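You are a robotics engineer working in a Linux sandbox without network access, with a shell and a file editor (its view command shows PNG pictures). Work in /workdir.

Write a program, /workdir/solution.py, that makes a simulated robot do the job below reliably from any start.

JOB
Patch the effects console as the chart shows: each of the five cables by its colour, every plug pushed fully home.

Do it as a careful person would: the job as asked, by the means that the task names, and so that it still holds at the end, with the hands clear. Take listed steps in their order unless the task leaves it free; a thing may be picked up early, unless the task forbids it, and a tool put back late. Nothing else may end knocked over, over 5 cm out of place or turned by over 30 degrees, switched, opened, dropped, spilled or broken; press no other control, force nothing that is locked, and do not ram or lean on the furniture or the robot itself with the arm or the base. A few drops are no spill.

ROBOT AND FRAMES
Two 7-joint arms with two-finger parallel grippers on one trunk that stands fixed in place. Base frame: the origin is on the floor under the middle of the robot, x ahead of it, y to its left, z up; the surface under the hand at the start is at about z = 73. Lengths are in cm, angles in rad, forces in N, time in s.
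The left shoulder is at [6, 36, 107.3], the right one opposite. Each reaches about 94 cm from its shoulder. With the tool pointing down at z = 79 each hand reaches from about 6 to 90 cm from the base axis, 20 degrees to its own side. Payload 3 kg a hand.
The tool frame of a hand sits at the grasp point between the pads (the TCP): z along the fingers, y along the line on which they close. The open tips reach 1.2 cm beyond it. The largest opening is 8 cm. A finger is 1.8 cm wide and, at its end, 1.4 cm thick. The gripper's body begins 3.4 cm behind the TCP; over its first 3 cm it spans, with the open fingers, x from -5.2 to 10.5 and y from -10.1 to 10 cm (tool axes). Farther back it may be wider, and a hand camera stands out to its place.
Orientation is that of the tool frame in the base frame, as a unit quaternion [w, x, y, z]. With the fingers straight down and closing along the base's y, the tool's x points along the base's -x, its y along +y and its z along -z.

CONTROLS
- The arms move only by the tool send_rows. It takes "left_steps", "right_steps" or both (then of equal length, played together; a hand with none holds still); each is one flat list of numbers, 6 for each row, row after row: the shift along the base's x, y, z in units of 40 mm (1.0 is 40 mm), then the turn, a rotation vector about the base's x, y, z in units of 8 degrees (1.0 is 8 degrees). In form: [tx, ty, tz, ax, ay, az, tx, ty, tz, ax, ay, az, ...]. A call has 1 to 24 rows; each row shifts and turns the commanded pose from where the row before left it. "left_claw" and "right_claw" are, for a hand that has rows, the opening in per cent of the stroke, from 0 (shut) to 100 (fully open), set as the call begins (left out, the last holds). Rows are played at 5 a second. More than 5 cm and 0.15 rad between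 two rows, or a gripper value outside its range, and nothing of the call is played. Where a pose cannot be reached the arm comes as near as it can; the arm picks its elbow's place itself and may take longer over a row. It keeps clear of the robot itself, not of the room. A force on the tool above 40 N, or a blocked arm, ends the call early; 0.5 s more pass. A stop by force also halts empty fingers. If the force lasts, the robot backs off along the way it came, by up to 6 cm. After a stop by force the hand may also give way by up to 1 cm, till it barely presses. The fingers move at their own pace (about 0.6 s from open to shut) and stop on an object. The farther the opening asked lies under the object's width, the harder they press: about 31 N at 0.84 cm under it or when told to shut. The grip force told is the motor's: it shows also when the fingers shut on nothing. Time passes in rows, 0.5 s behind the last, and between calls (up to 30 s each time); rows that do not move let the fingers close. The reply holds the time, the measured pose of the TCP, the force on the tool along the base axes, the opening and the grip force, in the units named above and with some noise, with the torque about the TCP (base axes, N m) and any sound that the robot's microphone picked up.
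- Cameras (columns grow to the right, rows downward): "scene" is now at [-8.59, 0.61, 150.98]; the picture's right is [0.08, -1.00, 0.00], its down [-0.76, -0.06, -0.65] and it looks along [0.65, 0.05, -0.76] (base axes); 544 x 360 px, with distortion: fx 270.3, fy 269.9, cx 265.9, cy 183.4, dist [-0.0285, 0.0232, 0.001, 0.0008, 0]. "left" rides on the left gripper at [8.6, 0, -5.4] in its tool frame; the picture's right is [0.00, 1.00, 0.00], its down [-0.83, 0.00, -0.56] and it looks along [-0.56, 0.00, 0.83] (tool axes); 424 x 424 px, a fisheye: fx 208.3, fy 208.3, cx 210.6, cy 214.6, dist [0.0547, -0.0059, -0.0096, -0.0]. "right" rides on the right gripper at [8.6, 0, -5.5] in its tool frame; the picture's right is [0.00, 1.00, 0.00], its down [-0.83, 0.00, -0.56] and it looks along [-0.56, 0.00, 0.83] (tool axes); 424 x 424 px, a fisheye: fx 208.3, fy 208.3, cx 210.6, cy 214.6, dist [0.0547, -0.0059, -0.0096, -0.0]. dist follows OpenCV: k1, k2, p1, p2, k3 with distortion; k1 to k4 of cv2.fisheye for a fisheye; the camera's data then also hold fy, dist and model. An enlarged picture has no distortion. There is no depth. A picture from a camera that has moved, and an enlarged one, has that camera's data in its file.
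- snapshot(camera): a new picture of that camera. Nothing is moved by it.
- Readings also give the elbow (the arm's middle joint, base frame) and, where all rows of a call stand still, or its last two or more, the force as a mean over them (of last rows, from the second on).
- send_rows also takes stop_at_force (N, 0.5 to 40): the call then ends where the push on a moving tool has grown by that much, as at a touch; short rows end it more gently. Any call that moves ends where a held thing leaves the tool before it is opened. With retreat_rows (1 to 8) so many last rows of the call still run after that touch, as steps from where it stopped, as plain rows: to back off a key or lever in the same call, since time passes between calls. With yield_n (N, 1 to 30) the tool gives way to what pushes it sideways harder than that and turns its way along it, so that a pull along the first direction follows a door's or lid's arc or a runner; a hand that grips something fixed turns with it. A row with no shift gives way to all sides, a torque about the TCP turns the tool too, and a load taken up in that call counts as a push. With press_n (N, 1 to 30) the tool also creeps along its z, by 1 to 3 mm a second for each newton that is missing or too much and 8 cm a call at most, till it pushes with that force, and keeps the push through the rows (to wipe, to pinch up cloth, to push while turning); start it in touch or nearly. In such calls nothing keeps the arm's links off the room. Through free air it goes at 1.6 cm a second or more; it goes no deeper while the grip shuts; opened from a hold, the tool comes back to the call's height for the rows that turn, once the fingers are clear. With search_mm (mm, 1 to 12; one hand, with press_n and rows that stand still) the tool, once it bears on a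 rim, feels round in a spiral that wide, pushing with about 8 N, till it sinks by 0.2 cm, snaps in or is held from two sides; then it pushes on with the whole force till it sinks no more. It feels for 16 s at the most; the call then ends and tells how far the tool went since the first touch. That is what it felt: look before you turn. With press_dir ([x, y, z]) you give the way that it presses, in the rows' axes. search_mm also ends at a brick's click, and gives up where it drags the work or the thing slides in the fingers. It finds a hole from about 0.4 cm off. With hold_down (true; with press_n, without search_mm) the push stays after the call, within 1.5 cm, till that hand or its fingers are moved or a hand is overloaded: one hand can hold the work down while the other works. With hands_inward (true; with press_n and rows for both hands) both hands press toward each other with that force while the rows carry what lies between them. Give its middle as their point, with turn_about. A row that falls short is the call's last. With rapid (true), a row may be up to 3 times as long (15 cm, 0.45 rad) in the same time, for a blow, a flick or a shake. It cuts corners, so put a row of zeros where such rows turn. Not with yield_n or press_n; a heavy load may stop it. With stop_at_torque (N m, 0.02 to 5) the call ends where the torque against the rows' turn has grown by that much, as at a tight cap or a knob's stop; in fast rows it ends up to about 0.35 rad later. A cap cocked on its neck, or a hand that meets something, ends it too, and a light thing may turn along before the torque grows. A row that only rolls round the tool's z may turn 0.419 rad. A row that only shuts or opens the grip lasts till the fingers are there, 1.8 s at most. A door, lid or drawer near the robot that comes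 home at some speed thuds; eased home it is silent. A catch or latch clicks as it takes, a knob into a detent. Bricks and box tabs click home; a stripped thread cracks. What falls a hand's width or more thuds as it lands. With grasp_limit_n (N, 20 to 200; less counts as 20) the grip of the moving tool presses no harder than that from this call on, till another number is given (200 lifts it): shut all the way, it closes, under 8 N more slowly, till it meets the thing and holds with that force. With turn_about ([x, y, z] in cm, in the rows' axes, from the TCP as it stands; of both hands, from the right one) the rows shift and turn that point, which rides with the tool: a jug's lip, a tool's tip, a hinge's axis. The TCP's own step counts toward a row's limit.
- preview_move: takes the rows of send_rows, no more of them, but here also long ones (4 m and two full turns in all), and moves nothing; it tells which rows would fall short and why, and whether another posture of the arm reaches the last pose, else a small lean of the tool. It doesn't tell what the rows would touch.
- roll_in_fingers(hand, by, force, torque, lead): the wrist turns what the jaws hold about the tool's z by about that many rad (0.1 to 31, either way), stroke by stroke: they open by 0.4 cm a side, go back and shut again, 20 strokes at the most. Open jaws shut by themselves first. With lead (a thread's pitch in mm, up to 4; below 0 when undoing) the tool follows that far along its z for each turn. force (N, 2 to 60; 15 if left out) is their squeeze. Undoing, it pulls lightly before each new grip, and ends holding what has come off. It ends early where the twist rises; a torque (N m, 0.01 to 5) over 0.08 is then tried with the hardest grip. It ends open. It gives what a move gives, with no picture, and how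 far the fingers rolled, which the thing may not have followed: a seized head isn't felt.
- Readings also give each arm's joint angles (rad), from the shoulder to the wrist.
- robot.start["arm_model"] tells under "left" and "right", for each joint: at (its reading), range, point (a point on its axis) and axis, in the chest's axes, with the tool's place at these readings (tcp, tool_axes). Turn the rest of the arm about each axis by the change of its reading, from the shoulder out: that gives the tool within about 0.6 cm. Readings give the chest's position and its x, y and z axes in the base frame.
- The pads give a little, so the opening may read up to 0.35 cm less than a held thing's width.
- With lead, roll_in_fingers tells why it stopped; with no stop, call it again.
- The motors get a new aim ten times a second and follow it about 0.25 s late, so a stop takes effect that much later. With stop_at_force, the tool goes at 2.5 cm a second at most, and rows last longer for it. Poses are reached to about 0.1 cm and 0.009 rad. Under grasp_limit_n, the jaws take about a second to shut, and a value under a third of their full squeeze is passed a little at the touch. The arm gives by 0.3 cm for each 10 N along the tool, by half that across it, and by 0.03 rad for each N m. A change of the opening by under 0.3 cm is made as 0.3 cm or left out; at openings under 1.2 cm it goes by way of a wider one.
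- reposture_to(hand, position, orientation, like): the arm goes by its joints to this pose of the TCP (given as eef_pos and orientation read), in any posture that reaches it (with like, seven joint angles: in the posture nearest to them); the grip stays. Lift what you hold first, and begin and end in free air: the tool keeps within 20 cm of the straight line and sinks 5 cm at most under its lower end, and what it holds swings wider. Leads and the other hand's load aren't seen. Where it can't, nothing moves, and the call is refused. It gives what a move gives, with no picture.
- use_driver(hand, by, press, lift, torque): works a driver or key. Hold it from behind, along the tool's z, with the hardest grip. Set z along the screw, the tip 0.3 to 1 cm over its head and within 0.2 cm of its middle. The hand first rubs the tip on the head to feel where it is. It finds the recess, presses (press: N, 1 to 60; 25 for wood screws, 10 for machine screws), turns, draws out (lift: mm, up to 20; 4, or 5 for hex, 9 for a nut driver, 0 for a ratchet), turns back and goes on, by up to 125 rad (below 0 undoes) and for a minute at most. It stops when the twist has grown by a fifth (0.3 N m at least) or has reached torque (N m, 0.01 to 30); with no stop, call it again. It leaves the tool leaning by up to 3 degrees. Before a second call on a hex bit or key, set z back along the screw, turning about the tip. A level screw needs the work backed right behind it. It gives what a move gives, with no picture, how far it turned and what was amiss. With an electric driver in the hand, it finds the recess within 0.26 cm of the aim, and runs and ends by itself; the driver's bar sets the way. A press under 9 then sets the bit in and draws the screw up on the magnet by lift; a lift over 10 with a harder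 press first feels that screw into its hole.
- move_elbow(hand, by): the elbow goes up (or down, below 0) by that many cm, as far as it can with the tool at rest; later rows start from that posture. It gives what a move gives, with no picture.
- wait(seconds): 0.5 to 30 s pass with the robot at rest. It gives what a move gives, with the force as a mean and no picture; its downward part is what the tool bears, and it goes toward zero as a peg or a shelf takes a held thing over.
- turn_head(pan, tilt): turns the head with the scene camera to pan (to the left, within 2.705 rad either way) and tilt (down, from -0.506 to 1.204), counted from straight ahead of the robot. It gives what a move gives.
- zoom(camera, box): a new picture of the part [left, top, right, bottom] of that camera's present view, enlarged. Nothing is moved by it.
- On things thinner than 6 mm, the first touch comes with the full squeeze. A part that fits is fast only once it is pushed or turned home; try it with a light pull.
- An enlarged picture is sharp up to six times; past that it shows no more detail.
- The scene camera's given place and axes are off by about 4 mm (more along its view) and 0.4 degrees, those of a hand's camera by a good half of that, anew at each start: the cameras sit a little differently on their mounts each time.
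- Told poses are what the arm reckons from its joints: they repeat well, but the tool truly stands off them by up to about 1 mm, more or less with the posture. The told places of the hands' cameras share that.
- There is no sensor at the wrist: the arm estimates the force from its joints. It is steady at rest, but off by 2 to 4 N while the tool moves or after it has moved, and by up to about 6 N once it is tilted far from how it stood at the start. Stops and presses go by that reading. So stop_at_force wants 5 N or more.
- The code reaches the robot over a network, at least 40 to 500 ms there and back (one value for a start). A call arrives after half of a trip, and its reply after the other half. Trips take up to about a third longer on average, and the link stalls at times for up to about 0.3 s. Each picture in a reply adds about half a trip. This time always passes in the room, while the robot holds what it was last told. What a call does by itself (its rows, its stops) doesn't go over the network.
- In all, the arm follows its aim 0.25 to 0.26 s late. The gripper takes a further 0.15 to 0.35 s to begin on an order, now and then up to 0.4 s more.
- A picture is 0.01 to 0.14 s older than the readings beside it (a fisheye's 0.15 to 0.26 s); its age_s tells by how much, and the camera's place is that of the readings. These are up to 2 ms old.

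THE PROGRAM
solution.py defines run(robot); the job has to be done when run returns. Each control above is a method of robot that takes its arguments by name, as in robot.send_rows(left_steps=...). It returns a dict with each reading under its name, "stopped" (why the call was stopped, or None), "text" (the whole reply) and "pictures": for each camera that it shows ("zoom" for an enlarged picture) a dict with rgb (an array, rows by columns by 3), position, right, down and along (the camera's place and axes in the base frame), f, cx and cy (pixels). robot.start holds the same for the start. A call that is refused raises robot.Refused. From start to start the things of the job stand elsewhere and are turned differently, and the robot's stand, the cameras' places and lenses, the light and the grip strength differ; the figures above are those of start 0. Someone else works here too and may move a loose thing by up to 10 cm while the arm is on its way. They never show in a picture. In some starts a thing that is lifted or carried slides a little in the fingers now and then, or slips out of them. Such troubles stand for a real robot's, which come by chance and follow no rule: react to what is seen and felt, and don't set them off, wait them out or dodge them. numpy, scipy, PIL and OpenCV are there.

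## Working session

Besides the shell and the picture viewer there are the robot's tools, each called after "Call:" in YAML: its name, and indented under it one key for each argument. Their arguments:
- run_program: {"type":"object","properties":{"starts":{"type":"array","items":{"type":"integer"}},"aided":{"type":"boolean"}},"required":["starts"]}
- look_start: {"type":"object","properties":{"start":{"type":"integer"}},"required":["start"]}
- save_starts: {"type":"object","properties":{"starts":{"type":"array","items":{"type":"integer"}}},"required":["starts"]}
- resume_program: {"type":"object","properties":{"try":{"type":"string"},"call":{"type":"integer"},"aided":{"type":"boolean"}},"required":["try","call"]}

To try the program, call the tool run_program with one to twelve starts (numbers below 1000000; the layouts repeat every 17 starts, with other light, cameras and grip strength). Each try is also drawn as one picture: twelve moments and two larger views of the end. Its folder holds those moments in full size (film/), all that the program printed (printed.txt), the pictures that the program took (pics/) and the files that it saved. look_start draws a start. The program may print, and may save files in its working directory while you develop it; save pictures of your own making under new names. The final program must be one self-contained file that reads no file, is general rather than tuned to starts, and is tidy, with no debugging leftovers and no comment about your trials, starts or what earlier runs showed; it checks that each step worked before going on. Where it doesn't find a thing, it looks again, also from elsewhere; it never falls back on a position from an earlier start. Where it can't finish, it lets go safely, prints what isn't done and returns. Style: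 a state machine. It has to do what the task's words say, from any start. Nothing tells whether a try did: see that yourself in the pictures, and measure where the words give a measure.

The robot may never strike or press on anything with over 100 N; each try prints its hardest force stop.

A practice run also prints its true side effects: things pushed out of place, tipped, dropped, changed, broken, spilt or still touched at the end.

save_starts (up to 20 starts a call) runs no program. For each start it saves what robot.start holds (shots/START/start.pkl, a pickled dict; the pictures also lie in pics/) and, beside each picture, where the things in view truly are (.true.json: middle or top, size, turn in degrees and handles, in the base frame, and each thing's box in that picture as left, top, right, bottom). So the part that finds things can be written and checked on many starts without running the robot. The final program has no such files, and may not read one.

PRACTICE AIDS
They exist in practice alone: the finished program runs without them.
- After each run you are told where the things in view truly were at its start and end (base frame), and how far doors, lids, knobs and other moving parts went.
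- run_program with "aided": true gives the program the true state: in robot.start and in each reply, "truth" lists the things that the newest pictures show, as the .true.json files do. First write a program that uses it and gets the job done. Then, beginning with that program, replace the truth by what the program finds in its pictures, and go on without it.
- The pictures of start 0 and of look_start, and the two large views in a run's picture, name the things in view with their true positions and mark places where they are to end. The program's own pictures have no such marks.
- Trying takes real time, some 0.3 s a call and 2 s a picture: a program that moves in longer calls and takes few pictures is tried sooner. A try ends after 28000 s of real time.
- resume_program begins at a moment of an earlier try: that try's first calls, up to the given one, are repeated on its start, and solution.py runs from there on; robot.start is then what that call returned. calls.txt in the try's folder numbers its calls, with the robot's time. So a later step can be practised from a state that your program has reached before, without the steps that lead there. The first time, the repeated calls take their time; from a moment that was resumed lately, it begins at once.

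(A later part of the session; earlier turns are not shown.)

```bash
cd /workdir; cat src/e_arm.py src/f_plan.py
```

```text
# ---------------------------------------------------------------------------- moving the arms

SIDES = {"left": 1, "right": -1}
FINGERS_DOWN = Rotation.from_rotvec([0, np.pi, 0])
REST_POSTURE = [-0.27, -0.55, 0.0, 2.59, 0.0, 1.1, -0.27]
SNAG_FORCE = 10.0
PLUG_BELOW = 0.75       # how far a held plug's axis lies below the grasp point
ON_THE_RIM = 2.1        # a pin that is held up farther than this from home has missed its hole
FINGER_THICKNESS = 1.45
# The lowest parts of a hand above its fingers, as (ahead, left, up) from the grasp point.
HAND_UNDERSIDE = np.array([(*p, 3.4) for p in patch(span(-3.2, 3.2, 1.6), span(-10.1, 10.1, 1.01))]
                          + [(*p, 3.4) for p in patch([5.2], [-1.3, 0, 1.3])]
                          + [(*p, 4.3) for p in patch([-11, -9, -7.5], [-2, 0, 2])])


class Hindered(Exception):
    """A move did not get where it was to go."""


class OutOfReach(Hindered):
    """Nothing was in the way, but the arm could not take up the pose."""


@dataclass(frozen=True, eq=False)
class Pose:
    """A hand's grasp point, the way that it faces and how far it leans back from upright."""
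    position: np.ndarray
    heading: float
    tilt: float

    @property
    def frame(self):
        return Rotation.from_euler("yz", [-self.tilt, self.heading])

    def shifted(self, offset):
        return replace(self, position=self.position + offset)

    def at(self, z):
        return replace(self, position=at_height(self.position, z))

    def drawn_back(self, distance):
        """Up to that much nearer to the robot, but not so near that the arm has to fold up."""
        return self.shifted([-np.clip(self.position[0] - 50, 0, distance), 0, 0])


def fingertip_drop(tilt):
    """How far the fingers reach below the grasp point."""
    return 1.2 * np.cos(tilt) + 0.9 * np.abs(np.sin(tilt))


class Link:
    """The robot, with its latest readings and the sounds heard so far."""

    def __init__(self, robot):
        self.robot, self.readings, self.snaps = robot, robot.start, 0

    def call(self, control, **arguments):
        reply = getattr(self.robot, control)(**arguments)
        self.snaps += "snap" in str(reply.get("heard"))
        if "left_eef_pos" in reply:
            self.readings = reply
        return reply

    def snapshot(self, camera, shift=0.0):
        return Camera(self.call("snapshot", camera=camera)["pictures"][camera], shift)

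    def zoom(self, camera, box, shift=0.0):
        return Camera(self.call("zoom", camera=camera, box=box)["pictures"]["zoom"], shift)


class Hand:
    def __init__(self, link, name):
        self.link, self.name, self.side = link, name, SIDES[name]
        self.shoulder = np.array([6, 36 * self.side, 107.3])
        self.rest = Pose(np.array([42, 46 * self.side, 108.0]), 0.0, 0.0)

    def reading(self, name):
        return self.link.readings.get(f"{self.name}_{name}")

    def bearing(self, position):
        x, y, _ = position - self.shoulder
        return np.arctan2(y, x)

    @property
    def rotation(self):
        return Rotation.from_quat(np.roll(self.reading("orientation"), -1))

    @property
    def pose(self):
        position = np.array(self.reading("eef_pos"))
        x, y, z = self.rotation.apply([-1, 0, 0])
        by_wrist = self.bearing(position) + self.side * self.reading("joint angles")[-1]
        return Pose(position, by_wrist + wrap(np.arctan2(y, x) - by_wrist), np.arcsin(z))

    @property
    def force(self):
        return np.array(self.reading("mean force") or self.reading("contact_force"))

    @property
    def twist(self):
        return self.reading("ft_torque")[2]

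    @property
    def width(self):
        return self.reading("width")

    @property
    def rests(self):
        return np.linalg.norm(self.pose.position - self.rest.position) < 1

    def within_wrist_range(self, pose):
        """The pose with its heading counted so that the wrist can turn there."""
        middle = self.bearing(pose.position) - self.side * 49 * DEGREE
        return replace(pose, heading=middle + wrap(pose.heading - middle))

    def stretch(self, pose):
        """How far the wrist is from the shoulder."""
        axis = pose.frame.apply(UP)
        to_wrist = pose.position + 20.7 * axis - self.shoulder
        along = to_wrist @ axis
        return np.hypot(along, np.linalg.norm(to_wrist - along * axis) - 8.8)

    def reaches(self, pose):
        """Whether the arm can take up the pose, and rise from it past the shoulder's height."""
        return self.stretch(pose) < 68.5 and self.stretch(pose.at(self.shoulder[2] - 22)) > 24

    def send(self, rows, opening=None, **options):
        """Plays rows of (shift, turn) and tells why they were stopped, if they were."""
        scale = np.repeat([1 / 4.0, 1 / (8 * DEGREE)], 3)
        if opening is not None:
            options[f"{self.name}_claw"] = float(opening / 8.0 * 100)
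        for first in range(0, len(rows), 24):
            steps = np.array(rows[first:first + 24]) * scale
            options[f"{self.name}_steps"] = steps.ravel().tolist()
            stopped = self.link.call("send_rows", **options)["stopped"]
            if stopped:
                return stopped
        return None

    def rows_through(self, poses, step):
        rows, start, rotation = [], self.pose, self.rotation
        for pose in map(self.within_wrist_range, poses):
            shift, turn, lean = (pose.position - start.position, pose.heading - start.heading,
                                 pose.tilt - start.tilt)
            count = int(max(np.linalg.norm(shift) / step,
                            np.hypot(turn, lean) / min(0.05 * step, 0.12))) + 1
            for share in np.arange(1, count + 1) / count:
                following = Pose(pose.position, start.heading + share * turn,
                                 start.tilt + share * lean).frame * FINGERS_DOWN
                rows.append(np.r_[shift / count, (following * rotation.inv()).as_rotvec()])
                rotation = following
            start = pose
        return rows + [np.zeros(6)]

    def move(self, *poses, step=4.0, opening=None, **options):
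        """Goes through the poses at `step` cm a row."""
        for _ in range(3):
            stopped = self.send(self.rows_through(poses, step), opening, **options)
            if stopped:
                raise Hindered(stopped)
            if np.linalg.norm(self.pose.position - poses[-1].position) < 0.4:
                return
            poses = poses[-1:]
        raise OutOfReach(f"the {self.name} hand does not reach {np.round(poses[-1].position)}")

    def move_warily(self, *poses, opening=None):
        """A move that ends at once where a cable holds the hand back."""
        self.move(*poses, step=2.0, opening=opening, stop_at_force=SNAG_FORCE)

    def feel_toward(self, pose, force):
        """Goes slowly toward the pose till it touches, and tells how far it stayed off."""
        self.send(self.rows_through([pose], 0.3), stop_at_force=force)
        return np.linalg.norm(self.pose.position - pose.position)

    def nudge(self, shift):
        """A small step of the aim, under load too, with a pause to read the force."""
        count = int(np.linalg.norm(shift) / 0.4) + 1
        stopped = self.send([np.r_[shift / count, 0, 0, 0]] * count + [np.zeros(6)] * 2)
        if stopped:
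            raise Hindered(stopped)

    def bear_down(self, pose, force):
        """Presses on a top that lies at the pose, without pulling at it; tells if that worked."""
        if any(self.feel_toward(pose.shifted(above * UP), 8) > 0.3 for above in (0.7, 0.15)):
            return False
        ahead = unit(pose.heading)
        with contextlib.suppress(Hindered):
            self.nudge(np.zeros(3))
            idle = self.force
            for _ in range(12):
                pull, load = (self.force - idle) @ ahead, (self.force - idle)[2]
                if load > force - 3 or self.pose.position[2] < pose.position[2] - 0.7:
                    return load > force - 3
                down = 0.18 if load < 4 else 0.048 * (force - load)
                self.nudge(-down * UP - 0.0075 * (0.2 * load - pull) * ahead)
        return False

    def let_up(self):
        self.send([np.r_[0.4 * UP, 0, 0, 0]] * 5)

    def set_opening(self, opening):
        self.send([np.zeros(6)], opening)

    def go_to_rest(self):
        """Goes out of the head camera's view and sets the elbow upright, for it tends to drift."""
        if not self.rests:
            high = self.pose.drawn_back(3).at(max(self.pose.position[2], CONSOLE_TOP + 8))
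            with contextlib.suppress(OutOfReach):
                self.move(high, high.drawn_back(4).shifted(5 * UP), self.rest)
        if not self.rests or abs(self.reading("joint angles")[2]) > 0.12:
            self.link.call("reposture_to", hand=self.name, position=self.rest.position.tolist(),
                           orientation=[0, 0, 1, 0], like=REST_POSTURE)

    def snapshot(self):
        return self.link.snapshot(self.name)

    def zoom_on_grip(self):
        """A close look at what the fingers hold and at what lies just ahead of it."""
        start = self.link.robot.start
        tool = Rotation.from_quat(np.roll(start[f"{self.name}_orientation"], -1))
        picture = start["pictures"][self.name]
        aim = start[f"{self.name}_eef_pos"] + tool.apply([-1, 0, 1])
        column, row = Camera(picture).project(aim)
        half = 0.3 * picture["f"]
        box = [column - half, row - 1.15 * half, column + half, row + 0.85 * half]
        return self.link.zoom(self.name, [int(edge) for edge in box])


class Insertion:
    """Pushes a plug into its socket by feel.

    The pin has hardly any play, and a few newtons from the side wedge it. So the hand gives way
    to such forces, and rocks the plug when it gets stiff. A plug that is not in its hole yet is
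    led along the line through the place `line`.
    """

    def __init__(self, hand, helper, console, home, line=None):
        self.hand, self.helper, self.home, self.line = hand, helper, home, line
        self.inward, self.right = console.inward, console.right
        self.idle_force, self.idle_twist, self.load = hand.force, hand.twist, helper.force[2]
        self.snaps, self.yaw, self.hardest = hand.link.snaps, 0.0, 0.0

    @property
    def snapped(self):
        return self.hand.link.snaps > self.snaps

    @property
    def short(self):
        return (self.home.position - self.hand.pose.position) @ self.inward

    @property
    def outside(self):
        return self.line is not None and self.short > ON_THE_RIM

    @property
    def unbraced(self):
        return self.helper.force[2] < self.load - 15

    @property
    def disturbed(self):
        """Whether the console has got away, or the plug has left its line or meets nothing."""
        offset = self.hand.pose.position - self.home.position
        return (self.unbraced or np.hypot(offset @ self.right, offset[2]) > 0.55
                or (self.line is not None and self.short < 0.3 and self.hardest < 5))

    @property
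    def force(self):
        return self.hand.force - self.idle_force

    @property
    def push(self):
        return -self.force @ self.inward

    def advance(self, until, most_force):
        """Goes on to the snap or till that far short of home, unless something goes amiss."""
        progress, stalled = self.short, 0
        for count in range(55):
            push, short = self.push, self.short
            if self.snapped or short < until or self.disturbed or (push > 9 and self.outside):
                return
            if short < progress - 0.12:
                progress, stalled = short, 0
            rows = [np.zeros(6)]
            if push > 15:
                stalled += 1
                rows = self.rocking(min(0.1 + 0.12 * stalled, 0.45), 1.1 * count)
            forward = (0.25 if push < 7 and short > 1 else 0.14 if push < 16
                       else 0.1 if push < most_force + min(0.2 * stalled, 4) else 0.0)
            rows[0] += self.steering() + np.r_[forward * self.inward, 0, 0, 0]
            self.play(rows)

    def steering(self):
        """Keeps to the line that leads to the hole, and gives way once the pin is in it."""
        if self.outside and self.push < 4:
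            offset = 0.4 * (self.line - self.hand.pose.position)
            return np.r_[offset - (offset @ self.inward) * self.inward, 0, 0, 0]
        right, up = np.clip([self.force @ self.right, self.force[2]], -6, 6) * [0.028, 0.04]
        twist = np.clip(self.hand.twist - self.idle_twist, -0.3, 0.3)
        turn = np.clip(self.yaw + 2 * DEGREE * twist, -2 * DEGREE, 2 * DEGREE) - self.yaw
        self.yaw += turn
        return np.r_[right * self.right + up * UP, turn * UP]

    def rocking(self, size, angle):
        """Rows that swing the aim to four sides, roll it both ways and end where they began."""
        aims = [np.zeros(6)]
        for share, way, roll in ((1, 0, 3.5), (1, 180, 3.5), (0.8, 90, -3.5), (0.8, 270, -3.5)):
            way, roll = angle + way * DEGREE, roll * DEGREE
            offset = size * share * (0.7 * np.cos(way) * self.right + np.sin(way) * UP)
            aims.append(np.r_[offset + roll * PLUG_BELOW * self.right, roll * self.inward])
        return list(np.diff([*aims, np.zeros(6)], axis=0))

    def play(self, rows):
        """A stop by force only takes the load off, so the next step can follow on from it."""
        self.hand.send([*rows, np.zeros(6), np.zeros(6)])
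        self.hardest = max(self.hardest, self.push)

    def ease_off(self):
        for _ in range(4):
            if np.linalg.norm(self.force) > 5:
                self.play([np.r_[self.force / 36, 0, 0, 0]])

    def withdraw(self):
        for _ in range(20):
            if self.short < PIN_LENGTH + 0.5:
                self.play([self.steering() - np.r_[0.35 * self.inward, 0, 0, 0]])


# --------------------------------------------------------------------------- planning a move

TILTS = np.array([10, 4, 18]) * DEGREE
GRIP_BEHIND = 1.3
CARRY_Z = SOCKET_Z + 2.6


@dataclass(frozen=True, eq=False)
class Grasp:
    hand: Hand
    pose: Pose
    opening: float
    behind: float               # how far behind the plug's middle
    draw_back: float = 0.0      # how far to pull the plug out from under another cable

    @property
    def on_cable(self):
        return self.behind > -PLUG_REAR


@dataclass(frozen=True, eq=False)
class Task:
    """A plug to be put into a socket or, with no socket, to be laid down near `spot`."""
    plug: Plug
    socket: int = None
    spot: tuple = None


class Table:
    """What a survey has shown: the console, the plugs in its sockets and those lying about."""

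    def __init__(self, view, chart, seats):
        self.view, self.console, self.chart, self.seats = view, view.console, chart, seats
        self.open_sockets = {colour: [index for index in pair if index not in seats]
                             for colour, pair in chart.items()}
        self.plugs = {}
        for colour, sockets in self.open_sockets.items():
            found = view.find_plugs(colour, self.seated_bands()) if sockets else []
            self.plugs[colour] = sorted(found[:len(sockets)], key=self.u)

    def seated_bands(self):
        return [self.console.socket(index, PLUG_TIP - PIN_LENGTH - BAND_MIDDLE + gap) + 0.6 * UP
                for index, gap in self.seats.items()]

    def u(self, plug):
        return float(self.console.local(plug.point(-GRIP_BEHIND))[0])

    def d(self, plug):
        return float(self.console.local(plug.point(-GRIP_BEHIND))[1])

    def lies_beside(self, plug):
        return self.d(plug) < 4 and abs(self.u(plug)) > CONSOLE_HALF_WIDTH

    def middle(self, colour):
        seated = [SOCKET_U[index] for index in self.chart[colour] if index in self.seats]
        return np.mean(seated + [self.u(plug) for plug in self.plugs[colour]])

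    def missing(self):
        return [colour for colour, sockets in self.open_sockets.items()
                if len(self.plugs[colour]) < len(sockets)]

    def hand_is_clear(self, pose, opening):
        """Whether a hand there keeps off the console, its plugs, the chart and the wall."""
        fingers = [(*p, -1.2) for p in patch([-0.9, 0.9], np.array([-1, 1]) * (opening / 2 + 2.0))]
        points = pose.position + pose.frame.apply(np.vstack([HAND_UNDERSIDE, fingers]))
        (u, d), z = self.console.local(points), points[:, 2]
        hits = (self.console.distance(points) < 0.8) & (z < CONSOLE_TOP + 0.5)
        hits |= d < np.where(np.abs(u) < CONSOLE_HALF_WIDTH + 2, CHART_D, WALL_D) + 1.5
        for index, gap in self.seats.items():
            hits |= ((np.abs(u - SOCKET_U[index]) < 1.2) & (d < 6.2 + gap)
                     & (z < SOCKET_Z + PLUG_RADIUS + 0.15))
        return not hits.any()

    def home_pose(self, socket, behind, tilt):
        position = self.console.socket(socket, PLUG_TIP - PIN_LENGTH + behind) + PLUG_BELOW * UP
        return Pose(position, self.console.heading, tilt)

    # Choosing what to do next.

    def waiting_cables(self, previous):
        """In their turn: one is finished before another is begun, from the middle outward."""
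        return sorted((colour for colour, plugs in self.plugs.items() if plugs),
                      key=lambda colour: (colour in self.missing(), len(self.open_sockets[colour]),
                                          colour != previous, abs(self.middle(colour))))

    def tasks_to_clear(self, plugs, side, limit):
        """The next move, if any, toward having these plugs beyond a limit, still in their order."""
        tasks = []
        for plug in sorted(plugs, key=lambda plug: side * self.u(plug)):
            if self.d(plug) > 2 and side * self.u(plug) < limit:
                tasks = [Task(plug, spot=(side * (limit + 2), np.clip(self.d(plug), 12, 16)))]
                limit += 6.5
        return tasks

    def path(self, colour):
        """Places along as much of a cable as lies on the table, from left to right."""
        plugs = self.plugs[colour]
        if len(plugs) == 2:
            return self.view.whole_cable(plugs)
        path = self.view.follow_cable(plugs[0], CABLE_LENGTH // 2)
        return path if self.u(plugs[0]) < self.middle(colour) else path[::-1]

    def tasks_to_untangle(self):
        """The next move, if any, toward parting two cables that are wound together."""
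        loose = sorted((colour for colour, plugs in self.plugs.items()
                        if plugs and colour not in self.missing()), key=self.middle)
        paths = {colour: self.path(colour) for colour in loose}
        for left, right in itertools.combinations(loose, 2):
            inner = self.plugs[left][-1], self.plugs[right][0]
            if (self.u(inner[0]) < self.middle(left) or self.u(inner[1]) > self.middle(right)
                    or any(map(self.lies_beside, inner))):
                continue
            twist = self.view.twist(left, right, paths)
            if twist != 0 and twist % 2 == (self.u(inner[0]) > self.u(inner[1])):
                side = np.sign(twist)
                mover, other = sorted(inner, key=lambda plug: side * self.u(plug))
                edge = side * self.u(other)
                beyond = [plug for plugs in self.plugs.values() for plug in plugs
                          if side * self.u(plug) > edge]
                spot = (side * (edge + 5.5), np.clip(self.d(other), 12, 16))
                return (self.tasks_to_clear(beyond, side, edge + 4.5 + 5.5 * min(abs(twist), 2))
                        or [Task(mover, spot=spot)])
        return []

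    def tasks_to_make_room(self, colour):
        """Moves for other plugs that lie where this cable is to hang."""
        tasks = []
        for side, socket in zip((-1, 1), self.chart[colour]):
            others = [plug for other, plugs in self.plugs.items() for plug in plugs
                      if side * (self.middle(other) - self.middle(colour)) > 0]
            tasks += self.tasks_to_clear(others, side, side * SOCKET_U[socket] + 6.0)
        return tasks

    def tasks_for(self, colour):
        """What may be done next for this cable, the most fitting first."""
        plugs, sockets = self.plugs[colour], self.open_sockets[colour]
        beside = [plug for plug in plugs if self.lies_beside(plug)]
        if beside:
            return [Task(plug, spot=(self.u(plug), 12.0))
                    for plug in sorted(beside, key=lambda plug: abs(self.u(plug)))]
        if len(plugs) == 1:
            socket = min(sockets, key=lambda index: abs(SOCKET_U[index] - self.u(plugs[0])))
            return [Task(plugs[0], socket)]
        # The plug that moves away from its partner goes first, so that the cable is not twisted.
        spreads = [self.u(plugs[1]) - SOCKET_U[sockets[0]], SOCKET_U[sockets[1]] - self.u(plugs[0])]
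        return [Task(plugs[k], sockets[k]) for k in np.argsort(spreads)[::-1]
                if spreads[k] >= min(max(spreads), 9)]

    def halfway(self, task):
        """A move that brings a plug nearer when it cannot go into its socket in one go."""
        u = self.u(task.plug)
        way = np.clip(u, *(SOCKET_U[task.socket] + [-18, 18])) - u
        return Task(task.plug, spot=(u + np.clip(way, -8, 8), 14.0))

    # Choosing where to take hold and where to lay down.

    def ways_to_hold(self, view, plug, by_cable):
        """(cost, place, heading, opening, behind, half the width between the fingers)."""
        for behind, turn, room in itertools.product(span(0.5, 2.5, 0.4), span(-36, 36, 12) * DEGREE,
                                                    (1.5, 0.9)):
            width = 2 * PLUG_RADIUS / np.cos(turn) + 1.8 * abs(np.tan(turn))
            cost = abs(behind - GRIP_BEHIND) + 4 * abs(turn) + (1.5 - room)
            yield cost, plug.point(-behind), plug.heading + turn, width + room, behind, width / 2
        if not by_cable:
            return
        path = view.follow_cable(plug, 13)
        for back, turn in itertools.product(range(1, 12), (0, -25 * DEGREE, 25 * DEGREE)):
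            x, y, _ = path[back - 1] - path[back + 1]
            if view.at(view.colours[plug.colour], path[back - 1:back + 2]).min() > 0.5:
                width = 0.5 / np.cos(turn) + 1.8 * abs(np.tan(turn))
                cost = 6 + 0.4 * abs(back - 2) + 4 * abs(turn)
                yield (cost, path[back], np.arctan2(y, x) + turn, width + 1.4, back - PLUG_REAR,
                       width / 2)

    def plan_grasp(self, view, task, hands, failures, crowding):
        """The best way to take the task's plug, or None.

        The fingers never close around a cable of another colour; how much else may lie under
        them is given by `crowding`.
        """
        def total_cost(way):
            return way[0] + 3 * sum(np.exp(-apart(way[1], place) ** 2) for place in failures)

        plug, foreign = task.plug, view.other_cables(task.plug.colour)
        beside_pin = lay_out(plug.centre, plug.heading, patch(span(0, 4, 0.2), [-1, 1]))
        draw_back = 4.5 * (view.at(foreign, beside_pin).max() > 0.5)
        goal_u = task.spot[0] if task.socket is None else SOCKET_U[task.socket] + 4
        hands = sorted(hands, key=lambda hand: hand.side * goal_u)
        in_the_way = view.clutter + ~view.seen
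        for way in sorted(self.ways_to_hold(view, plug, task.socket is None), key=total_cost):
            _, place, heading, opening, behind, half_width = way
            if total_cost(way) > 7 and task.socket is not None:
                return None

            def most(image, ahead, inner):
                beside = np.linspace(half_width + inner, opening / 2 + FINGER_THICKNESS + 0.1, 12)
                footprint = patch(span(-1, ahead, 0.2), np.r_[beside, -beside])
                return view.at(image, lay_out(place, heading, footprint)).max()

            if most(in_the_way, 1.0, 0.45) > crowding or most(foreign, 1.8, 0.1) > 0.4:
                continue
            for tilt, hand in itertools.product(TILTS, hands):
                clearance = 0.08 if behind > -PLUG_REAR else 0.16
                pose = Pose(place, heading, tilt).at(TABLE + clearance + fingertip_drop(tilt))
                goal = pose if task.socket is None else self.home_pose(task.socket, behind, tilt)
                if hand.reaches(pose) and hand.reaches(goal) and self.hand_is_clear(pose, opening):
                    return Grasp(hand, pose, opening, behind, draw_back)
        return None

    def plan_laying(self, plug, grasp, spot):
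        """The hand's pose that lays the plug on a free place near the spot, beside its partner."""
        u, d = combinations(spot[0] + span(-14, 14, 1), span(9, 25, 1))
        places = self.console.point(u, d, TABLE + PLUG_RADIUS)
        headings = np.full(len(u), self.console.heading)
        others = np.maximum(self.view.clutter - 0.8 * self.view.colours[plug.colour], 0)
        shortfall = (spot[0] - u) * np.sign(round(spot[0] - self.u(plug)))
        cost = np.abs(u - spot[0]) + 2 * np.maximum(shortfall - 1, 0) + 0.5 * np.abs(d - spot[1])
        for weight, area in ((40, patch(span(-3, 5.5, 0.5), span(-3.2, 3.2, 0.4))),
                             (100, patch(span(-1.5, 2.1, 0.3), span(-3, 3, 0.3))),
                             (60, patch(span(-3, 5.5, 0.25), span(-0.8, 0.8, 0.4)))):
            cost += weight * self.view.at(others, lay_out(places, headings, area)).mean(-1)

        # A loose partner may have been dragged toward where the hand is now.
        hand_u = self.console.local(grasp.hand.pose.position)[0]
        partners = [(self.u(other), np.clip(self.u(other), hand_u - 16, hand_u + 16), 4.5)
                    for other in self.plugs[plug.colour] if other is not plug]
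        for index in set(self.chart[plug.colour]) & set(self.seats):
            partners.append((SOCKET_U[index], SOCKET_U[index], 6.0))
            slack = (CABLE_LENGTH - 7 - max(grasp.behind, -PLUG_REAR)
                     - np.hypot(u - SOCKET_U[index], d + grasp.behind - 5))
            cost += 20 * np.maximum(-slack, 0)
        for was_at, is_at, least in partners:
            cost += 4 * np.maximum(least - (u - is_at) * np.sign(self.u(plug) - was_at), 0)
        for best in np.argsort(cost):
            position = self.console.point(u[best], d[best] + grasp.behind - GRIP_BEHIND,
                                          grasp.pose.position[2] + 0.05)
            pose = Pose(position, self.console.heading, grasp.pose.tilt)
            if grasp.hand.reaches(pose) and self.hand_is_clear(pose, 2.4):
                return pose
        return grasp.pose


def plan_braces(console, hand, socket):
    """Poses in which that hand can hold the console down, clear of the one at the socket."""
    for tilt, d in ((18 * DEGREE, -2.3), (32 * DEGREE, -1.9)):
        for spacing in span(22, 44, 2):
            u = np.clip(SOCKET_U[socket] - hand.side * spacing, -23.5, 23.5)
            pose = Pose(console.point(u, d, CONSOLE_TOP + fingertip_drop(tilt)),
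                        console.heading, tilt)
            if abs(u - SOCKET_U[socket]) > 21 and hand.reaches(pose):
                yield pose
                break
```

```bash
cd /workdir; cat src/g_job.py
```

```text
# -------------------------------------------------------------------------- the state machine

MOST_PICKS = 60
MOST_MISHAPS = 25
MOST_PRESSES = 4
MOST_UNTANGLING = 14
BRACE_FORCE = 30.0
PUSH_FORCE = 23.0       # a little less than makes a plug slide in the fingers
PRESS_FORCE = 28.0
# Offsets (right, up) of the aim, in turn. The first allows for the hand's sag as it pushes.
PROBES = [(0, 0.07), (0, 0.2), (0, -0.07), (0.12, 0.07), (-0.12, 0.07), (0, 0.33), (0, -0.2)]


class State(Enum):
    FIND_CONSOLE = auto()
    READ_CHART = auto()
    CALIBRATE = auto()
    SURVEY = auto()
    SEARCH = auto()
    CHOOSE = auto()
    HOVER = auto()
    GRASP = auto()
    CHECK_GRIP = auto()
    LEVEL = auto()
    LAY_DOWN = auto()
    CARRY = auto()
    BRACE = auto()
    LINE_UP = auto()
    ENTER = auto()
    BACK_OFF = auto()
    PUSH = auto()
    GET_BEHIND = auto()
    PRESS_HOME = auto()
    RELEASE = auto()
    UNHOOK = auto()
    RECOVER = auto()
    GIVE_UP = auto()
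    DONE = auto()


class Patching:
    """Each state is the method of the same name; it returns the state that follows."""

    def __init__(self, robot):
        self.link = Link(robot)
        self.hands = [Hand(self.link, name) for name in SIDES]
        self.head, self.head_shift = None, 0.0
        self.console = self.looks = self.chart = self.table = None
        self.seats = {}             # socket: how far short of home its plug looks
        self.snapped = set()        # sockets whose plug was heard to snap home
        self.presses = Counter()    # socket: how often its plug was pressed from behind
        self.failures = []          # places where taking hold went wrong
        self.doubted = []           # places where a hand's camera did not confirm a plug
        self.picks = self.mishaps = self.untangling = 0
        self.tries = Counter()      # state: how often it was entered for the present plug
        self.colour = self.task = self.hold = self.wood = None
        self.target = self.socket_score = self.home = self.insertion = self.released_at = None

    def run(self):
        state = State.FIND_CONSOLE
        while state is not State.DONE:
            self.tries[state] += 1
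            try:
                state = getattr(self, state.name.lower())()
            except (Hindered, self.link.robot.Refused) as trouble:
                print(f"{state.name}: {trouble}")
                self.mishaps += 1
                if state is State.GIVE_UP:
                    return
                state = State.RECOVER if self.mishaps < MOST_MISHAPS else State.GIVE_UP

    @property
    def hand(self):
        return self.hold.hand

    @property
    def helper(self):
        return next(hand for hand in self.hands if hand is not self.hand)

    # Looking.

    def head_zoom(self, u_range, d_range, z_range):
        corners = self.console.point(*combinations(u_range, d_range, z_range))
        box = self.head.box_around(corners - self.head_shift)
        return self.link.zoom("scene", box, self.head_shift)

    def look_at_console(self):
        """A close picture of the console, or None. Updates its pose, for it may be moved."""
        for from_scratch in (False, True):
            guess = self.console
            if from_scratch or guess is None:
                self.head = self.link.snapshot("scene")
                guess = find_console(Camera(self.head.data, self.head_shift))
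                if guess is None:
                    return None
            self.console = guess
            camera = self.head_zoom((-28, 28), (-8, 10), (TABLE, CONSOLE_TOP))
            console = fit_console(camera, guess, self.looks)
            if console is not None:
                self.console = console
                return camera
        return None

    def find_console(self):
        for hand in self.hands:
            hand.go_to_rest()
        for pan, tilt in ((None, None), (0.0, 0.75), (0.5, 0.75), (-0.5, 0.75)):
            if pan is not None:
                self.link.call("turn_head", pan=pan, tilt=tilt)
                self.console = None
            camera = self.look_at_console()
            if camera is not None:
                self.looks = self.looks or remember_looks(camera, self.console)
                return State.READ_CHART if self.chart is None else State.SURVEY
        return State.GIVE_UP

    def read_chart(self):
        for half_width, top in ((28, 42), (22, 38), (40, 50)):
            camera = self.head_zoom((-half_width, half_width), (WALL_D,),
                                    (CONSOLE_TOP + 10, CONSOLE_TOP + top))
            self.chart = read_chart(camera, self.console)
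            if self.chart is not None:
                return State.CALIBRATE
            self.link.call("turn_head", pan=self.link.readings["head pan, tilt"][0], tilt=0.7)
            self.console = None
            if self.look_at_console() is None:
                break
        return State.GIVE_UP

    def calibrate(self):
        """Shifts the head camera's place so that it sees the console where the hands do."""
        seen = []
        for hand in self.hands:
            pose = Pose(self.console.point(-8 * hand.side, 10, CONSOLE_TOP + 5),
                        self.console.heading, TILTS[0])
            hand.move(pose.shifted(8 * UP), pose, opening=0)
            seen.append(fit_console(hand.snapshot(), self.console, self.looks))
            hand.go_to_rest()
        shifts = [at_height(console.origin - self.console.origin, 0) for console in seen if console]
        if shifts:
            self.head_shift = self.head_shift + np.mean(shifts, 0)
        return State.SURVEY

    def survey(self):
        for hand in self.hands:
            hand.go_to_rest()
        self.hold = None
        camera = self.look_at_console()
        if camera is None:
            self.mishaps += 1
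            return State.FIND_CONSOLE if self.mishaps < MOST_MISHAPS else State.GIVE_UP
        for index in list(self.seats):
            gap = measure_seat(camera, self.console, index)
            if find_socket(camera, self.console, index, 0.3)[1] > (0.5 if gap is None else 0.6):
                del self.seats[index]
                self.snapped.discard(index)
            elif gap is not None:
                self.seats[index] = gap
        self.table = self.table_from([self.head_zoom(u_range, (-6, 33), (TABLE,))
                                      for u_range in ((-52, 2), (-2, 52))])
        return State.SEARCH if self.table.missing() else State.CHOOSE

    def table_from(self, cameras):
        return Table(TopView(cameras, self.console, (-56, 56), (-12, 38)), self.chart, self.seats)

    def search(self):
        """Looks for missing plugs from above, with the hand cameras."""
        cameras = []
        for hand in self.hands:
            for u in (-40, -14):
                pose = Pose(self.console.point(u * hand.side, 7, TABLE + 22),
                            self.console.heading, TILTS[0])
                if hand.reaches(pose):
                    hand.move(pose)
                    cameras.append(hand.snapshot())
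            hand.go_to_rest()
        table = self.table_from(cameras)
        if len(table.missing()) < len(self.table.missing()):
            self.table = table
        return State.CHOOSE

    # Deciding.

    def is_home(self, socket):
        """A plug is home when it has snapped in, or looks so after repeated pressing."""
        if socket in self.snapped:
            return self.seats[socket] < 0.5
        return self.presses[socket] >= MOST_PRESSES and self.seats[socket] < 0.1

    def choose(self):
        table = self.table
        short = [socket for socket in self.seats if not self.is_home(socket)]
        if not short and not any(table.open_sockets.values()):
            print("All five cables are patched.")
            return State.DONE
        self.picks += 1
        self.tries.clear()
        if self.picks > MOST_PICKS:
            return State.GIVE_UP
        for socket in short:
            if self.presses[socket] < MOST_PRESSES:
                self.task = Task(None, socket)
                return State.GET_BEHIND
        if self.untangling < MOST_UNTANGLING:
            if self.take_on(table.view, table.tasks_to_untangle(), self.hands):
                self.untangling += 1
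                return State.HOVER
        for self.colour in table.waiting_cables(self.colour):
            tasks = table.tasks_for(self.colour)
            tasks += [table.halfway(task) for task in tasks if task.socket is not None]
            if len(table.open_sockets[self.colour]) == 2:
                tasks = table.tasks_to_make_room(self.colour) + tasks
            if self.take_on(table.view, tasks, self.hands):
                return State.HOVER
        return State.GIVE_UP

    def take_on(self, view, tasks, hands):
        """Takes on the first task whose plug can be gripped, freely if possible."""
        for crowding, task in itertools.product((0.4, np.inf), tasks):
            hold = self.table.plan_grasp(view, task, hands, self.failures, crowding)
            if hold is not None:
                self.task, self.hold = task, hold
                return True
        return False

    # Taking a plug.

    def hover(self):
        """Finds the plug anew from close above and plans the grasp on that picture."""
        hand, planned, plug = self.hand, self.hold.pose, self.task.plug
        band = plug.point(BAND_MIDDLE)
        middle = at_height((planned.position + band) / 2,
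                           CONSOLE_TOP + 3.6 + 0.3 * apart(planned.position, band))
        poses = [replace(planned, position=middle + ahead * unit(planned.heading))
                 for ahead in span(-4, 4, 2)[::-1]]
        pose = next((pose for pose in poses
                     if hand.reaches(pose) and self.table.hand_is_clear(pose, 3)),
                    planned.at(middle[2]))
        hand.move(pose.shifted(6 * UP), pose, opening=self.hold.opening)
        u, d = self.console.local(middle)
        view = TopView([hand.snapshot()], self.console, (u - 16, u + 16), (d - 16, d + 16))
        self.wood = view.wood
        near = [other for other in view.find_plugs(plug.colour, self.table.seated_bands())
                if apart(other.point(BAND_MIDDLE), band) < 2.5
                and abs(wrap(other.heading - plug.heading)) < 60 * DEGREE]
        if not near:
            # Where only the head camera makes the plug out, and does so again, that has to do.
            again = any(apart(band, place) < 0.7 for place in self.doubted)
            self.doubted.append(band)
            return State.GRASP if again else State.SURVEY
        found = min(near, key=lambda other: apart(other.centre, plug.centre) - 2 * other.score)
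        tasks = [replace(self.task, plug=found)]
        if self.task.socket is not None:
            tasks.append(self.table.halfway(tasks[0]))
        if not self.take_on(view, tasks, [hand]):
            self.failures.append(planned.position)
            return State.SURVEY
        self.task = replace(self.task, plug=plug)
        return State.GRASP

    def grasp(self):
        hand, hold = self.hand, self.hold
        hand.move(hold.pose.at(hand.pose.position[2]), hold.pose.shifted(2.4 * UP), step=2.5,
                  opening=hold.opening)
        if hand.feel_toward(hold.pose, 8) < 0.3:
            hand.set_opening(0)
            if (0.12 < hand.width < 0.75) if hold.on_cable else (1.05 < hand.width < 1.55):
                low = hold.pose.shifted(1.2 * UP - hold.draw_back * unit(hold.pose.heading))
                hand.move_warily(hold.pose.shifted(1.2 * UP), low, low.at(CARRY_Z))
                return State.LAY_DOWN if self.task.socket is None else State.CHECK_GRIP
        self.failures.append(hold.pose.position)
        return State.RELEASE

    def look_at_grip(self):
        """A picture of the fingers, and the plug in them if it is held fit for plugging in."""
        pose, camera = self.hand.pose, self.hand.zoom_on_grip()
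        expected = pose.position + self.hold.behind * unit(pose.heading) - PLUG_BELOW * UP
        held = fit_held_plug(camera, expected, pose.heading, self.wood)
        fit = (held is not None and held.colour == self.task.plug.colour
               and -2 * DEGREE < pose.tilt - held.pitch < 24 * DEGREE
               and (abs(held.pitch) < 5 * DEGREE or self.tries[State.LEVEL] > 0))
        return camera, held if fit else None

    def check_grip(self):
        return State.CARRY if self.look_at_grip()[1] else State.LEVEL

    def set_down(self):
        """Brings the held plug down on a free place of the table."""
        hand, here = self.hand, self.hand.pose
        u, d = self.console.local(here.position)
        pose = self.table.plan_laying(self.task.plug, self.hold, self.task.spot or (u, max(d, 12)))
        hand.move_warily(*self.way_out(), pose.at(CARRY_Z), pose.shifted(3 * UP))
        hand.feel_toward(pose, 12)

    def way_out(self):
        """Poses that take what the hand holds far enough from the console to be turned."""
        pose = self.hand.pose
        tip_d = self.console.local(pose.position)[1] - self.hold.behind - PLUG_TIP
        back = pose.shifted(-max(2.5 - tip_d, 0) * self.console.inward)
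        return [back, back.at(CARRY_Z)]

    def level(self):
        """A plug that has swung round in the fingers is set straight against the table."""
        self.unbrace()
        if self.tries[State.LEVEL] > 2:
            self.failures.append(self.hold.pose.position)
            return State.LAY_DOWN
        tilt = min(TILTS)
        if self.hand.reaches(self.table.home_pose(self.task.socket, self.hold.behind, tilt)):
            pose = replace(self.hold.pose, tilt=tilt).at(TABLE + fingertip_drop(tilt))
            self.hold = replace(self.hold, pose=pose)
        self.set_down()
        self.hand.move_warily(self.hand.pose.at(CARRY_Z))
        return State.CHECK_GRIP

    def lay_down(self):
        self.unbrace()
        self.set_down()
        return State.RELEASE

    # Putting it into its socket.

    def measure_console(self):
        """Measures the console with the hand's own camera, from higher up if need be."""
        for _ in range(2):
            camera = self.hand.snapshot()
            self.target = fit_console(camera, self.console, self.looks)
            if self.target is not None:
                return camera
            self.hand.move_warily(self.hand.pose.shifted(3 * UP))
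        raise Hindered("the console is not where it was")

    def carry(self):
        self.unbrace()
        home = self.table.home_pose(self.task.socket, self.hold.behind, self.hold.pose.tilt)
        self.hand.move_warily(*self.way_out(),
                              home.shifted(3 * UP - (PIN_LENGTH + 4) * self.console.inward))
        self.measure_console()
        return State.BRACE if self.aim() else State.LEVEL

    def aim(self, close=False):
        """Works out the hand's pose with the plug level and home; tells if it is held well."""
        camera, held = self.look_at_grip()
        if held is None:
            return False
        pose, hole = self.hand.pose, self.target.socket(self.task.socket)
        if close:
            seen, self.socket_score = find_socket(camera, self.target, self.task.socket, 0.5)
            hole = seen if self.socket_score > 0.25 else hole
        tip = pose.frame.inv().apply(held.point(PLUG_TIP) - pose.position)
        level = Pose(hole + PIN_LENGTH * self.target.inward, self.target.heading,
                     pose.tilt - held.pitch)
        self.home = level.shifted(-level.frame.apply(tip))
        return True

    def brace(self):
        """The other hand holds the console down, for a plug takes enough force to shove it."""
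        helper, inward = self.helper, self.target.inward
        following = State.PRESS_HOME if self.task.plug is None else State.LINE_UP
        for pose in plan_braces(self.target, helper, self.task.socket):
            near = pose.shifted(1.2 * UP - 3 * inward)
            helper.move(near.shifted(12 * UP - 4 * inward), near.shifted(1.5 * UP), opening=0)
            helper.move(near, step=1.0)
            for _ in range(2):
                if helper.bear_down(pose, BRACE_FORCE):
                    return following
                helper.let_up()
                helper.move(near, step=1.0)
        return following

    def unbrace(self):
        if self.helper.pose.position[2] < CONSOLE_TOP + 4:
            self.helper.let_up()
        self.helper.go_to_rest()

    def line_up(self):
        """Holds the plug just before its socket and aims once more, with both in one picture."""
        if self.tries[State.ENTER] >= len(PROBES):
            self.failures.append(self.hold.pose.position)
            return State.LAY_DOWN
        self.hand.move(self.home.shifted(-(PIN_LENGTH + 1.5) * self.target.inward), step=1.0,
                       stop_at_force=SNAG_FORCE)
        if not self.aim(close=True):
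            return State.LEVEL
        if self.socket_score < 0.15 and self.tries[State.CARRY] < 2:
            return State.CARRY
        return State.ENTER

    def enter(self):
        hand, inward = self.hand, self.target.inward
        right, up = PROBES[self.tries[State.ENTER] - 1]
        start = self.home.shifted(right * self.target.right + up * UP - (PIN_LENGTH + 0.5) * inward)
        hand.move(start, step=0.3)
        hand.nudge(0.6 * (start.position - hand.pose.position))
        self.insertion = Insertion(hand, self.helper, self.target, self.home, line=start.position)
        self.insertion.advance(ON_THE_RIM - 0.2, PUSH_FORCE)
        return State.BACK_OFF if self.insertion.outside else State.PUSH

    def back_off(self):
        self.insertion.ease_off()
        self.insertion.withdraw()
        return State.LAY_DOWN if self.insertion.unbraced else State.LINE_UP

    def push(self):
        insertion, socket, gripped = self.insertion, self.task.socket, self.task.plug is not None
        insertion.advance(-0.8, PUSH_FORCE if gripped else PRESS_FORCE)
        insertion.ease_off()
        self.seats[socket] = max(insertion.short, 0.0)
        if insertion.snapped:
            self.snapped.add(socket)
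        elif gripped:
            # The plug may have slid in the fingers. It is let go only if it will stay in.
            if insertion.disturbed or not self.aim():
                return State.BACK_OFF
            self.seats[socket] = (self.home.position - self.hand.pose.position) @ self.target.inward
            if self.seats[socket] > 1.4:
                return State.BACK_OFF
        return State.RELEASE

    def get_behind(self):
        """Sets the fingers behind a plug that is not home, where they cannot slip along it."""
        socket = self.task.socket
        self.presses[socket] += 1
        self.snapped.discard(socket)
        hands = sorted(self.hands, key=lambda hand: hand.side * (SOCKET_U[socket] + 4))
        poses = [self.table.home_pose(socket, GRIP_BEHIND + 1, tilt) for tilt in TILTS]
        self.hold = next((Grasp(hand, pose, 2.3, GRIP_BEHIND + 1)
                          for pose in poses for hand in hands if hand.reaches(pose)), None)
        if self.hold is None:
            return State.CHOOSE
        hand, pose = self.hand, self.hold.pose
        above = pose.shifted(5 * UP - 2 * self.console.inward)
        hand.move(above.shifted(8 * UP), above, opening=self.hold.opening)
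        gap = measure_seat(self.measure_console(), self.target, socket)
        gap, inward = self.seats[socket] if gap is None else gap, self.target.inward
        pose = pose.shifted(self.target.socket(socket) - self.console.socket(socket) - 0.2 * UP)
        place = pose.shifted(-gap * inward)
        hand.move(place.shifted(4 * UP), place.shifted(2.4 * UP), step=1.5)
        if hand.feel_toward(place, 8) > 0.4:
            return State.RELEASE
        hand.set_opening(0)
        if hand.width < 1.0:
            del self.seats[socket]
            return State.RELEASE
        hand.set_opening(2.0)
        self.home = pose.shifted((PLUG_REAR + self.hold.behind - 0.7) * inward)
        hand.move(self.home.shifted(-(gap + 0.8) * inward), step=0.8)
        hand.set_opening(0.6)
        return State.BRACE

    def press_home(self):
        self.hand.nudge(np.zeros(3))
        self.insertion = Insertion(self.hand, self.helper, self.target, self.home)
        return State.PUSH

    def release(self):
        """Lets go and lifts the hand so high that a cable caught on it would be felt."""
        hand = self.hand
        hand.set_opening(max(min(hand.width + 1.15, 2.6), self.hold.opening - 0.6))
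        self.released_at = hand.pose
        if not self.rises_freely():
            return State.UNHOOK
        self.unbrace()
        return State.SURVEY

    def rises_freely(self):
        pose = self.hand.pose
        high = pose.drawn_back(4).at(SOCKET_Z + 19)
        try:
            self.hand.move_warily(pose.shifted(2 * UP))
            self.hand.move_warily(pose.shifted(3.5 * UP), high, opening=max(self.hand.width, 3.6))
        except Hindered as trouble:
            return isinstance(trouble, OutOfReach)
        return True

    # When things go wrong.

    def unhook(self):
        """Goes back down to slacken a cable that has caught on a finger, and twists free."""
        hand, attempt = self.hand, self.tries[State.UNHOOK]
        if attempt > 6:
            return State.GIVE_UP
        self.unbrace()
        low = self.released_at.drawn_back(3).shifted(2.5 * UP)
        hand.move(low, step=1.5, stop_at_force=20)
        side = (-1) ** attempt
        turned = replace(low, heading=low.heading + side * 20 * DEGREE * ((attempt + 1) // 2))
        hand.move(turned.shifted(2 * side * self.console.right + 2 * UP), step=1.5,
                  opening=6, stop_at_force=20)
        return State.SURVEY if self.rises_freely() else State.UNHOOK

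    def recover(self):
        if self.hold is None:
            return State.FIND_CONSOLE if self.chart is None else State.SURVEY
        hand = self.hand
        self.failures.append(self.hold.pose.position)
        holding = 0.12 < hand.width < 1.6 and hand.reading("finger_force") > 10
        if holding and self.task.plug is not None and self.tries[State.RECOVER] < 4:
            if self.tries[State.LAY_DOWN] == 0:
                return State.LAY_DOWN
            back = self.hold.pose.shifted(0.1 * UP)
            if self.tries[State.RECOVER] < 3:
                hand.move(hand.pose.at(CARRY_Z), back.at(CARRY_Z), back.shifted(3 * UP), step=2.0,
                          stop_at_force=1.5 * SNAG_FORCE)
            hand.feel_toward(hand.pose.at(back.position[2]), 8)
        return State.RELEASE if hand.pose.position[2] < CONSOLE_TOP + 8 else State.SURVEY

    def give_up(self):
        if self.chart is None:
            print("Not done: the console or its chart was not found, so nothing is patched.")
        for colour, sockets in (self.chart or {}).items():
            for socket in sockets:
                if socket not in self.seats or not self.is_home(socket):
                    print(f"Not done: the {colour} plug is not home in socket {socket + 1}.")
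        if self.hold is not None:
            self.unbrace()
            if self.release() is State.UNHOOK:
                return State.DONE
        for hand in self.hands:
            hand.go_to_rest()
        return State.DONE


def run(robot):
    Patching(robot).run()
```

```bash
cd /workdir; cat dev/jumps.py; python dev/jumps.py | tail -60; cat dev/braces.py; cat dev/build.sh
```

```text
import sys,pickle,glob,numpy as np
for f in sorted(glob.glob('/workdir/dev/data/*.pkl')):
    if len(sys.argv)>1 and not any(a in f for a in sys.argv[1:]): continue
    L=pickle.load(open(f,'rb')); T=[e for e in L if e['state']=='table']; out=[]
    for a,b in zip(T,T[1:]):
        d=np.linalg.norm(a['console'][0]-b['console'][0]); h=np.degrees(b['console'][1]-a['console'][1])
        if d>0.35 or abs(h)>1: out.append(f"{a['n']}-{b['n']}:{d:.1f}cm,{h:.0f}deg")
    d=np.linalg.norm(T[0]['console'][0]-T[-1]['console'][0])
    print(f.split('/')[-1][:-4],f"{d:.1f}",*out,end=' | ')
021_start0 0.0 | 021_start1 0.0 | 021_start10 0.0 | 021_start12 0.0 | 021_start13 0.0 | 021_start14 0.0 | 021_start15 0.0 | 021_start16 0.0 | 021_start27 0.0 | 021_start3 0.0 | 021_start4 0.0 | 021_start6 0.0 | 022_start0 0.0 | 022_start10 0.1 | 022_start14 0.2 | 022_start3 0.2 | 022_start40 0.7 338-408:0.7cm,2deg | 022_start43 0.1 | 022_start50 0.1 | 022_start8 0.4 | 035_start10 0.0 | 035_start14 0.0 | 035_start16 0.0 | 035_start2 0.0 | 035_start3 0.0 | 035_start8 0.0 | 036_start102 0.1 | 036_start103 0.0 | 036_start106 0.0 | 036_start107 0.0 | 036_start108 0.0 | 036_start109 0.0 | 036_start111 0.0 | 036_start113 0.0 | 036_start114 0.2 | 036_start115 3.6 284-351:3.6cm,11deg | 036_start117 0.0 | 039_start1 0.0 | 039_start107 4.2 271-338:4.2cm,10deg | 039_start108 0.1 | 039_start113 0.1 | 039_start114 0.0 |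 039_start115 4.1 287-368:4.1cm,6deg | 039_start15 0.1 | 039_start5 4.4 234-308:4.4cm,8deg | 045_start107 0.9 208-283:0.9cm,17deg | 045_start115 4.0 282-356:4.0cm,5deg | 045_start13 3.8 269-304:3.8cm,5deg | 045_start22 0.0 | 045_start30 4.1 268-308:4.1cm,5deg | 045_start39 0.0 | 045_start5 0.0 | 045_start64 1.8 456-526:1.8cm,14deg | import re,glob,sys,collections
C=collections.defaultdict(lambda:[0,0,[]])
for f in sorted(glob.glob('/workdir/runs/*/notes.txt')):
    run=f.split('/')[-2]
    if int(run[:3])<int(sys.argv[1]): continue
    L=open(f).read().split('\n')
    for i,l in enumerate(L):
        m=re.search(r'brace -> (\w+) helper \[([-\d.]+), ([-\d.]+)\]',l)
        if m:
            u=round(float(m[2])); stops=[]; k=i-1
            while L[k].startswith('      '):
                s=re.search(r'stop (\d+).*\((\w+) hand\).*limit at (\d+) N',L[k])
                if s: stops.append(f"{run}:{s[1]}:{s[2][0]}{s[3]}")
                k-=1
            C[u][0]+=1; C[u][1]+=bool(stops); C[u][2]+=stops
for u in sorted(C): print(u,*C[u])
#!/bin/bash
cd /workdir; cat src/*.py > dev/all.py
if [ "$1" = clean ]; then grep -v '\.last = ' dev/all.py > solution.py; else cat dev/all.py dev/shim.py > solution.py; fi
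python -c "import ast;ast.parse(open('solution.py').read())" && wc -l solution.py
```

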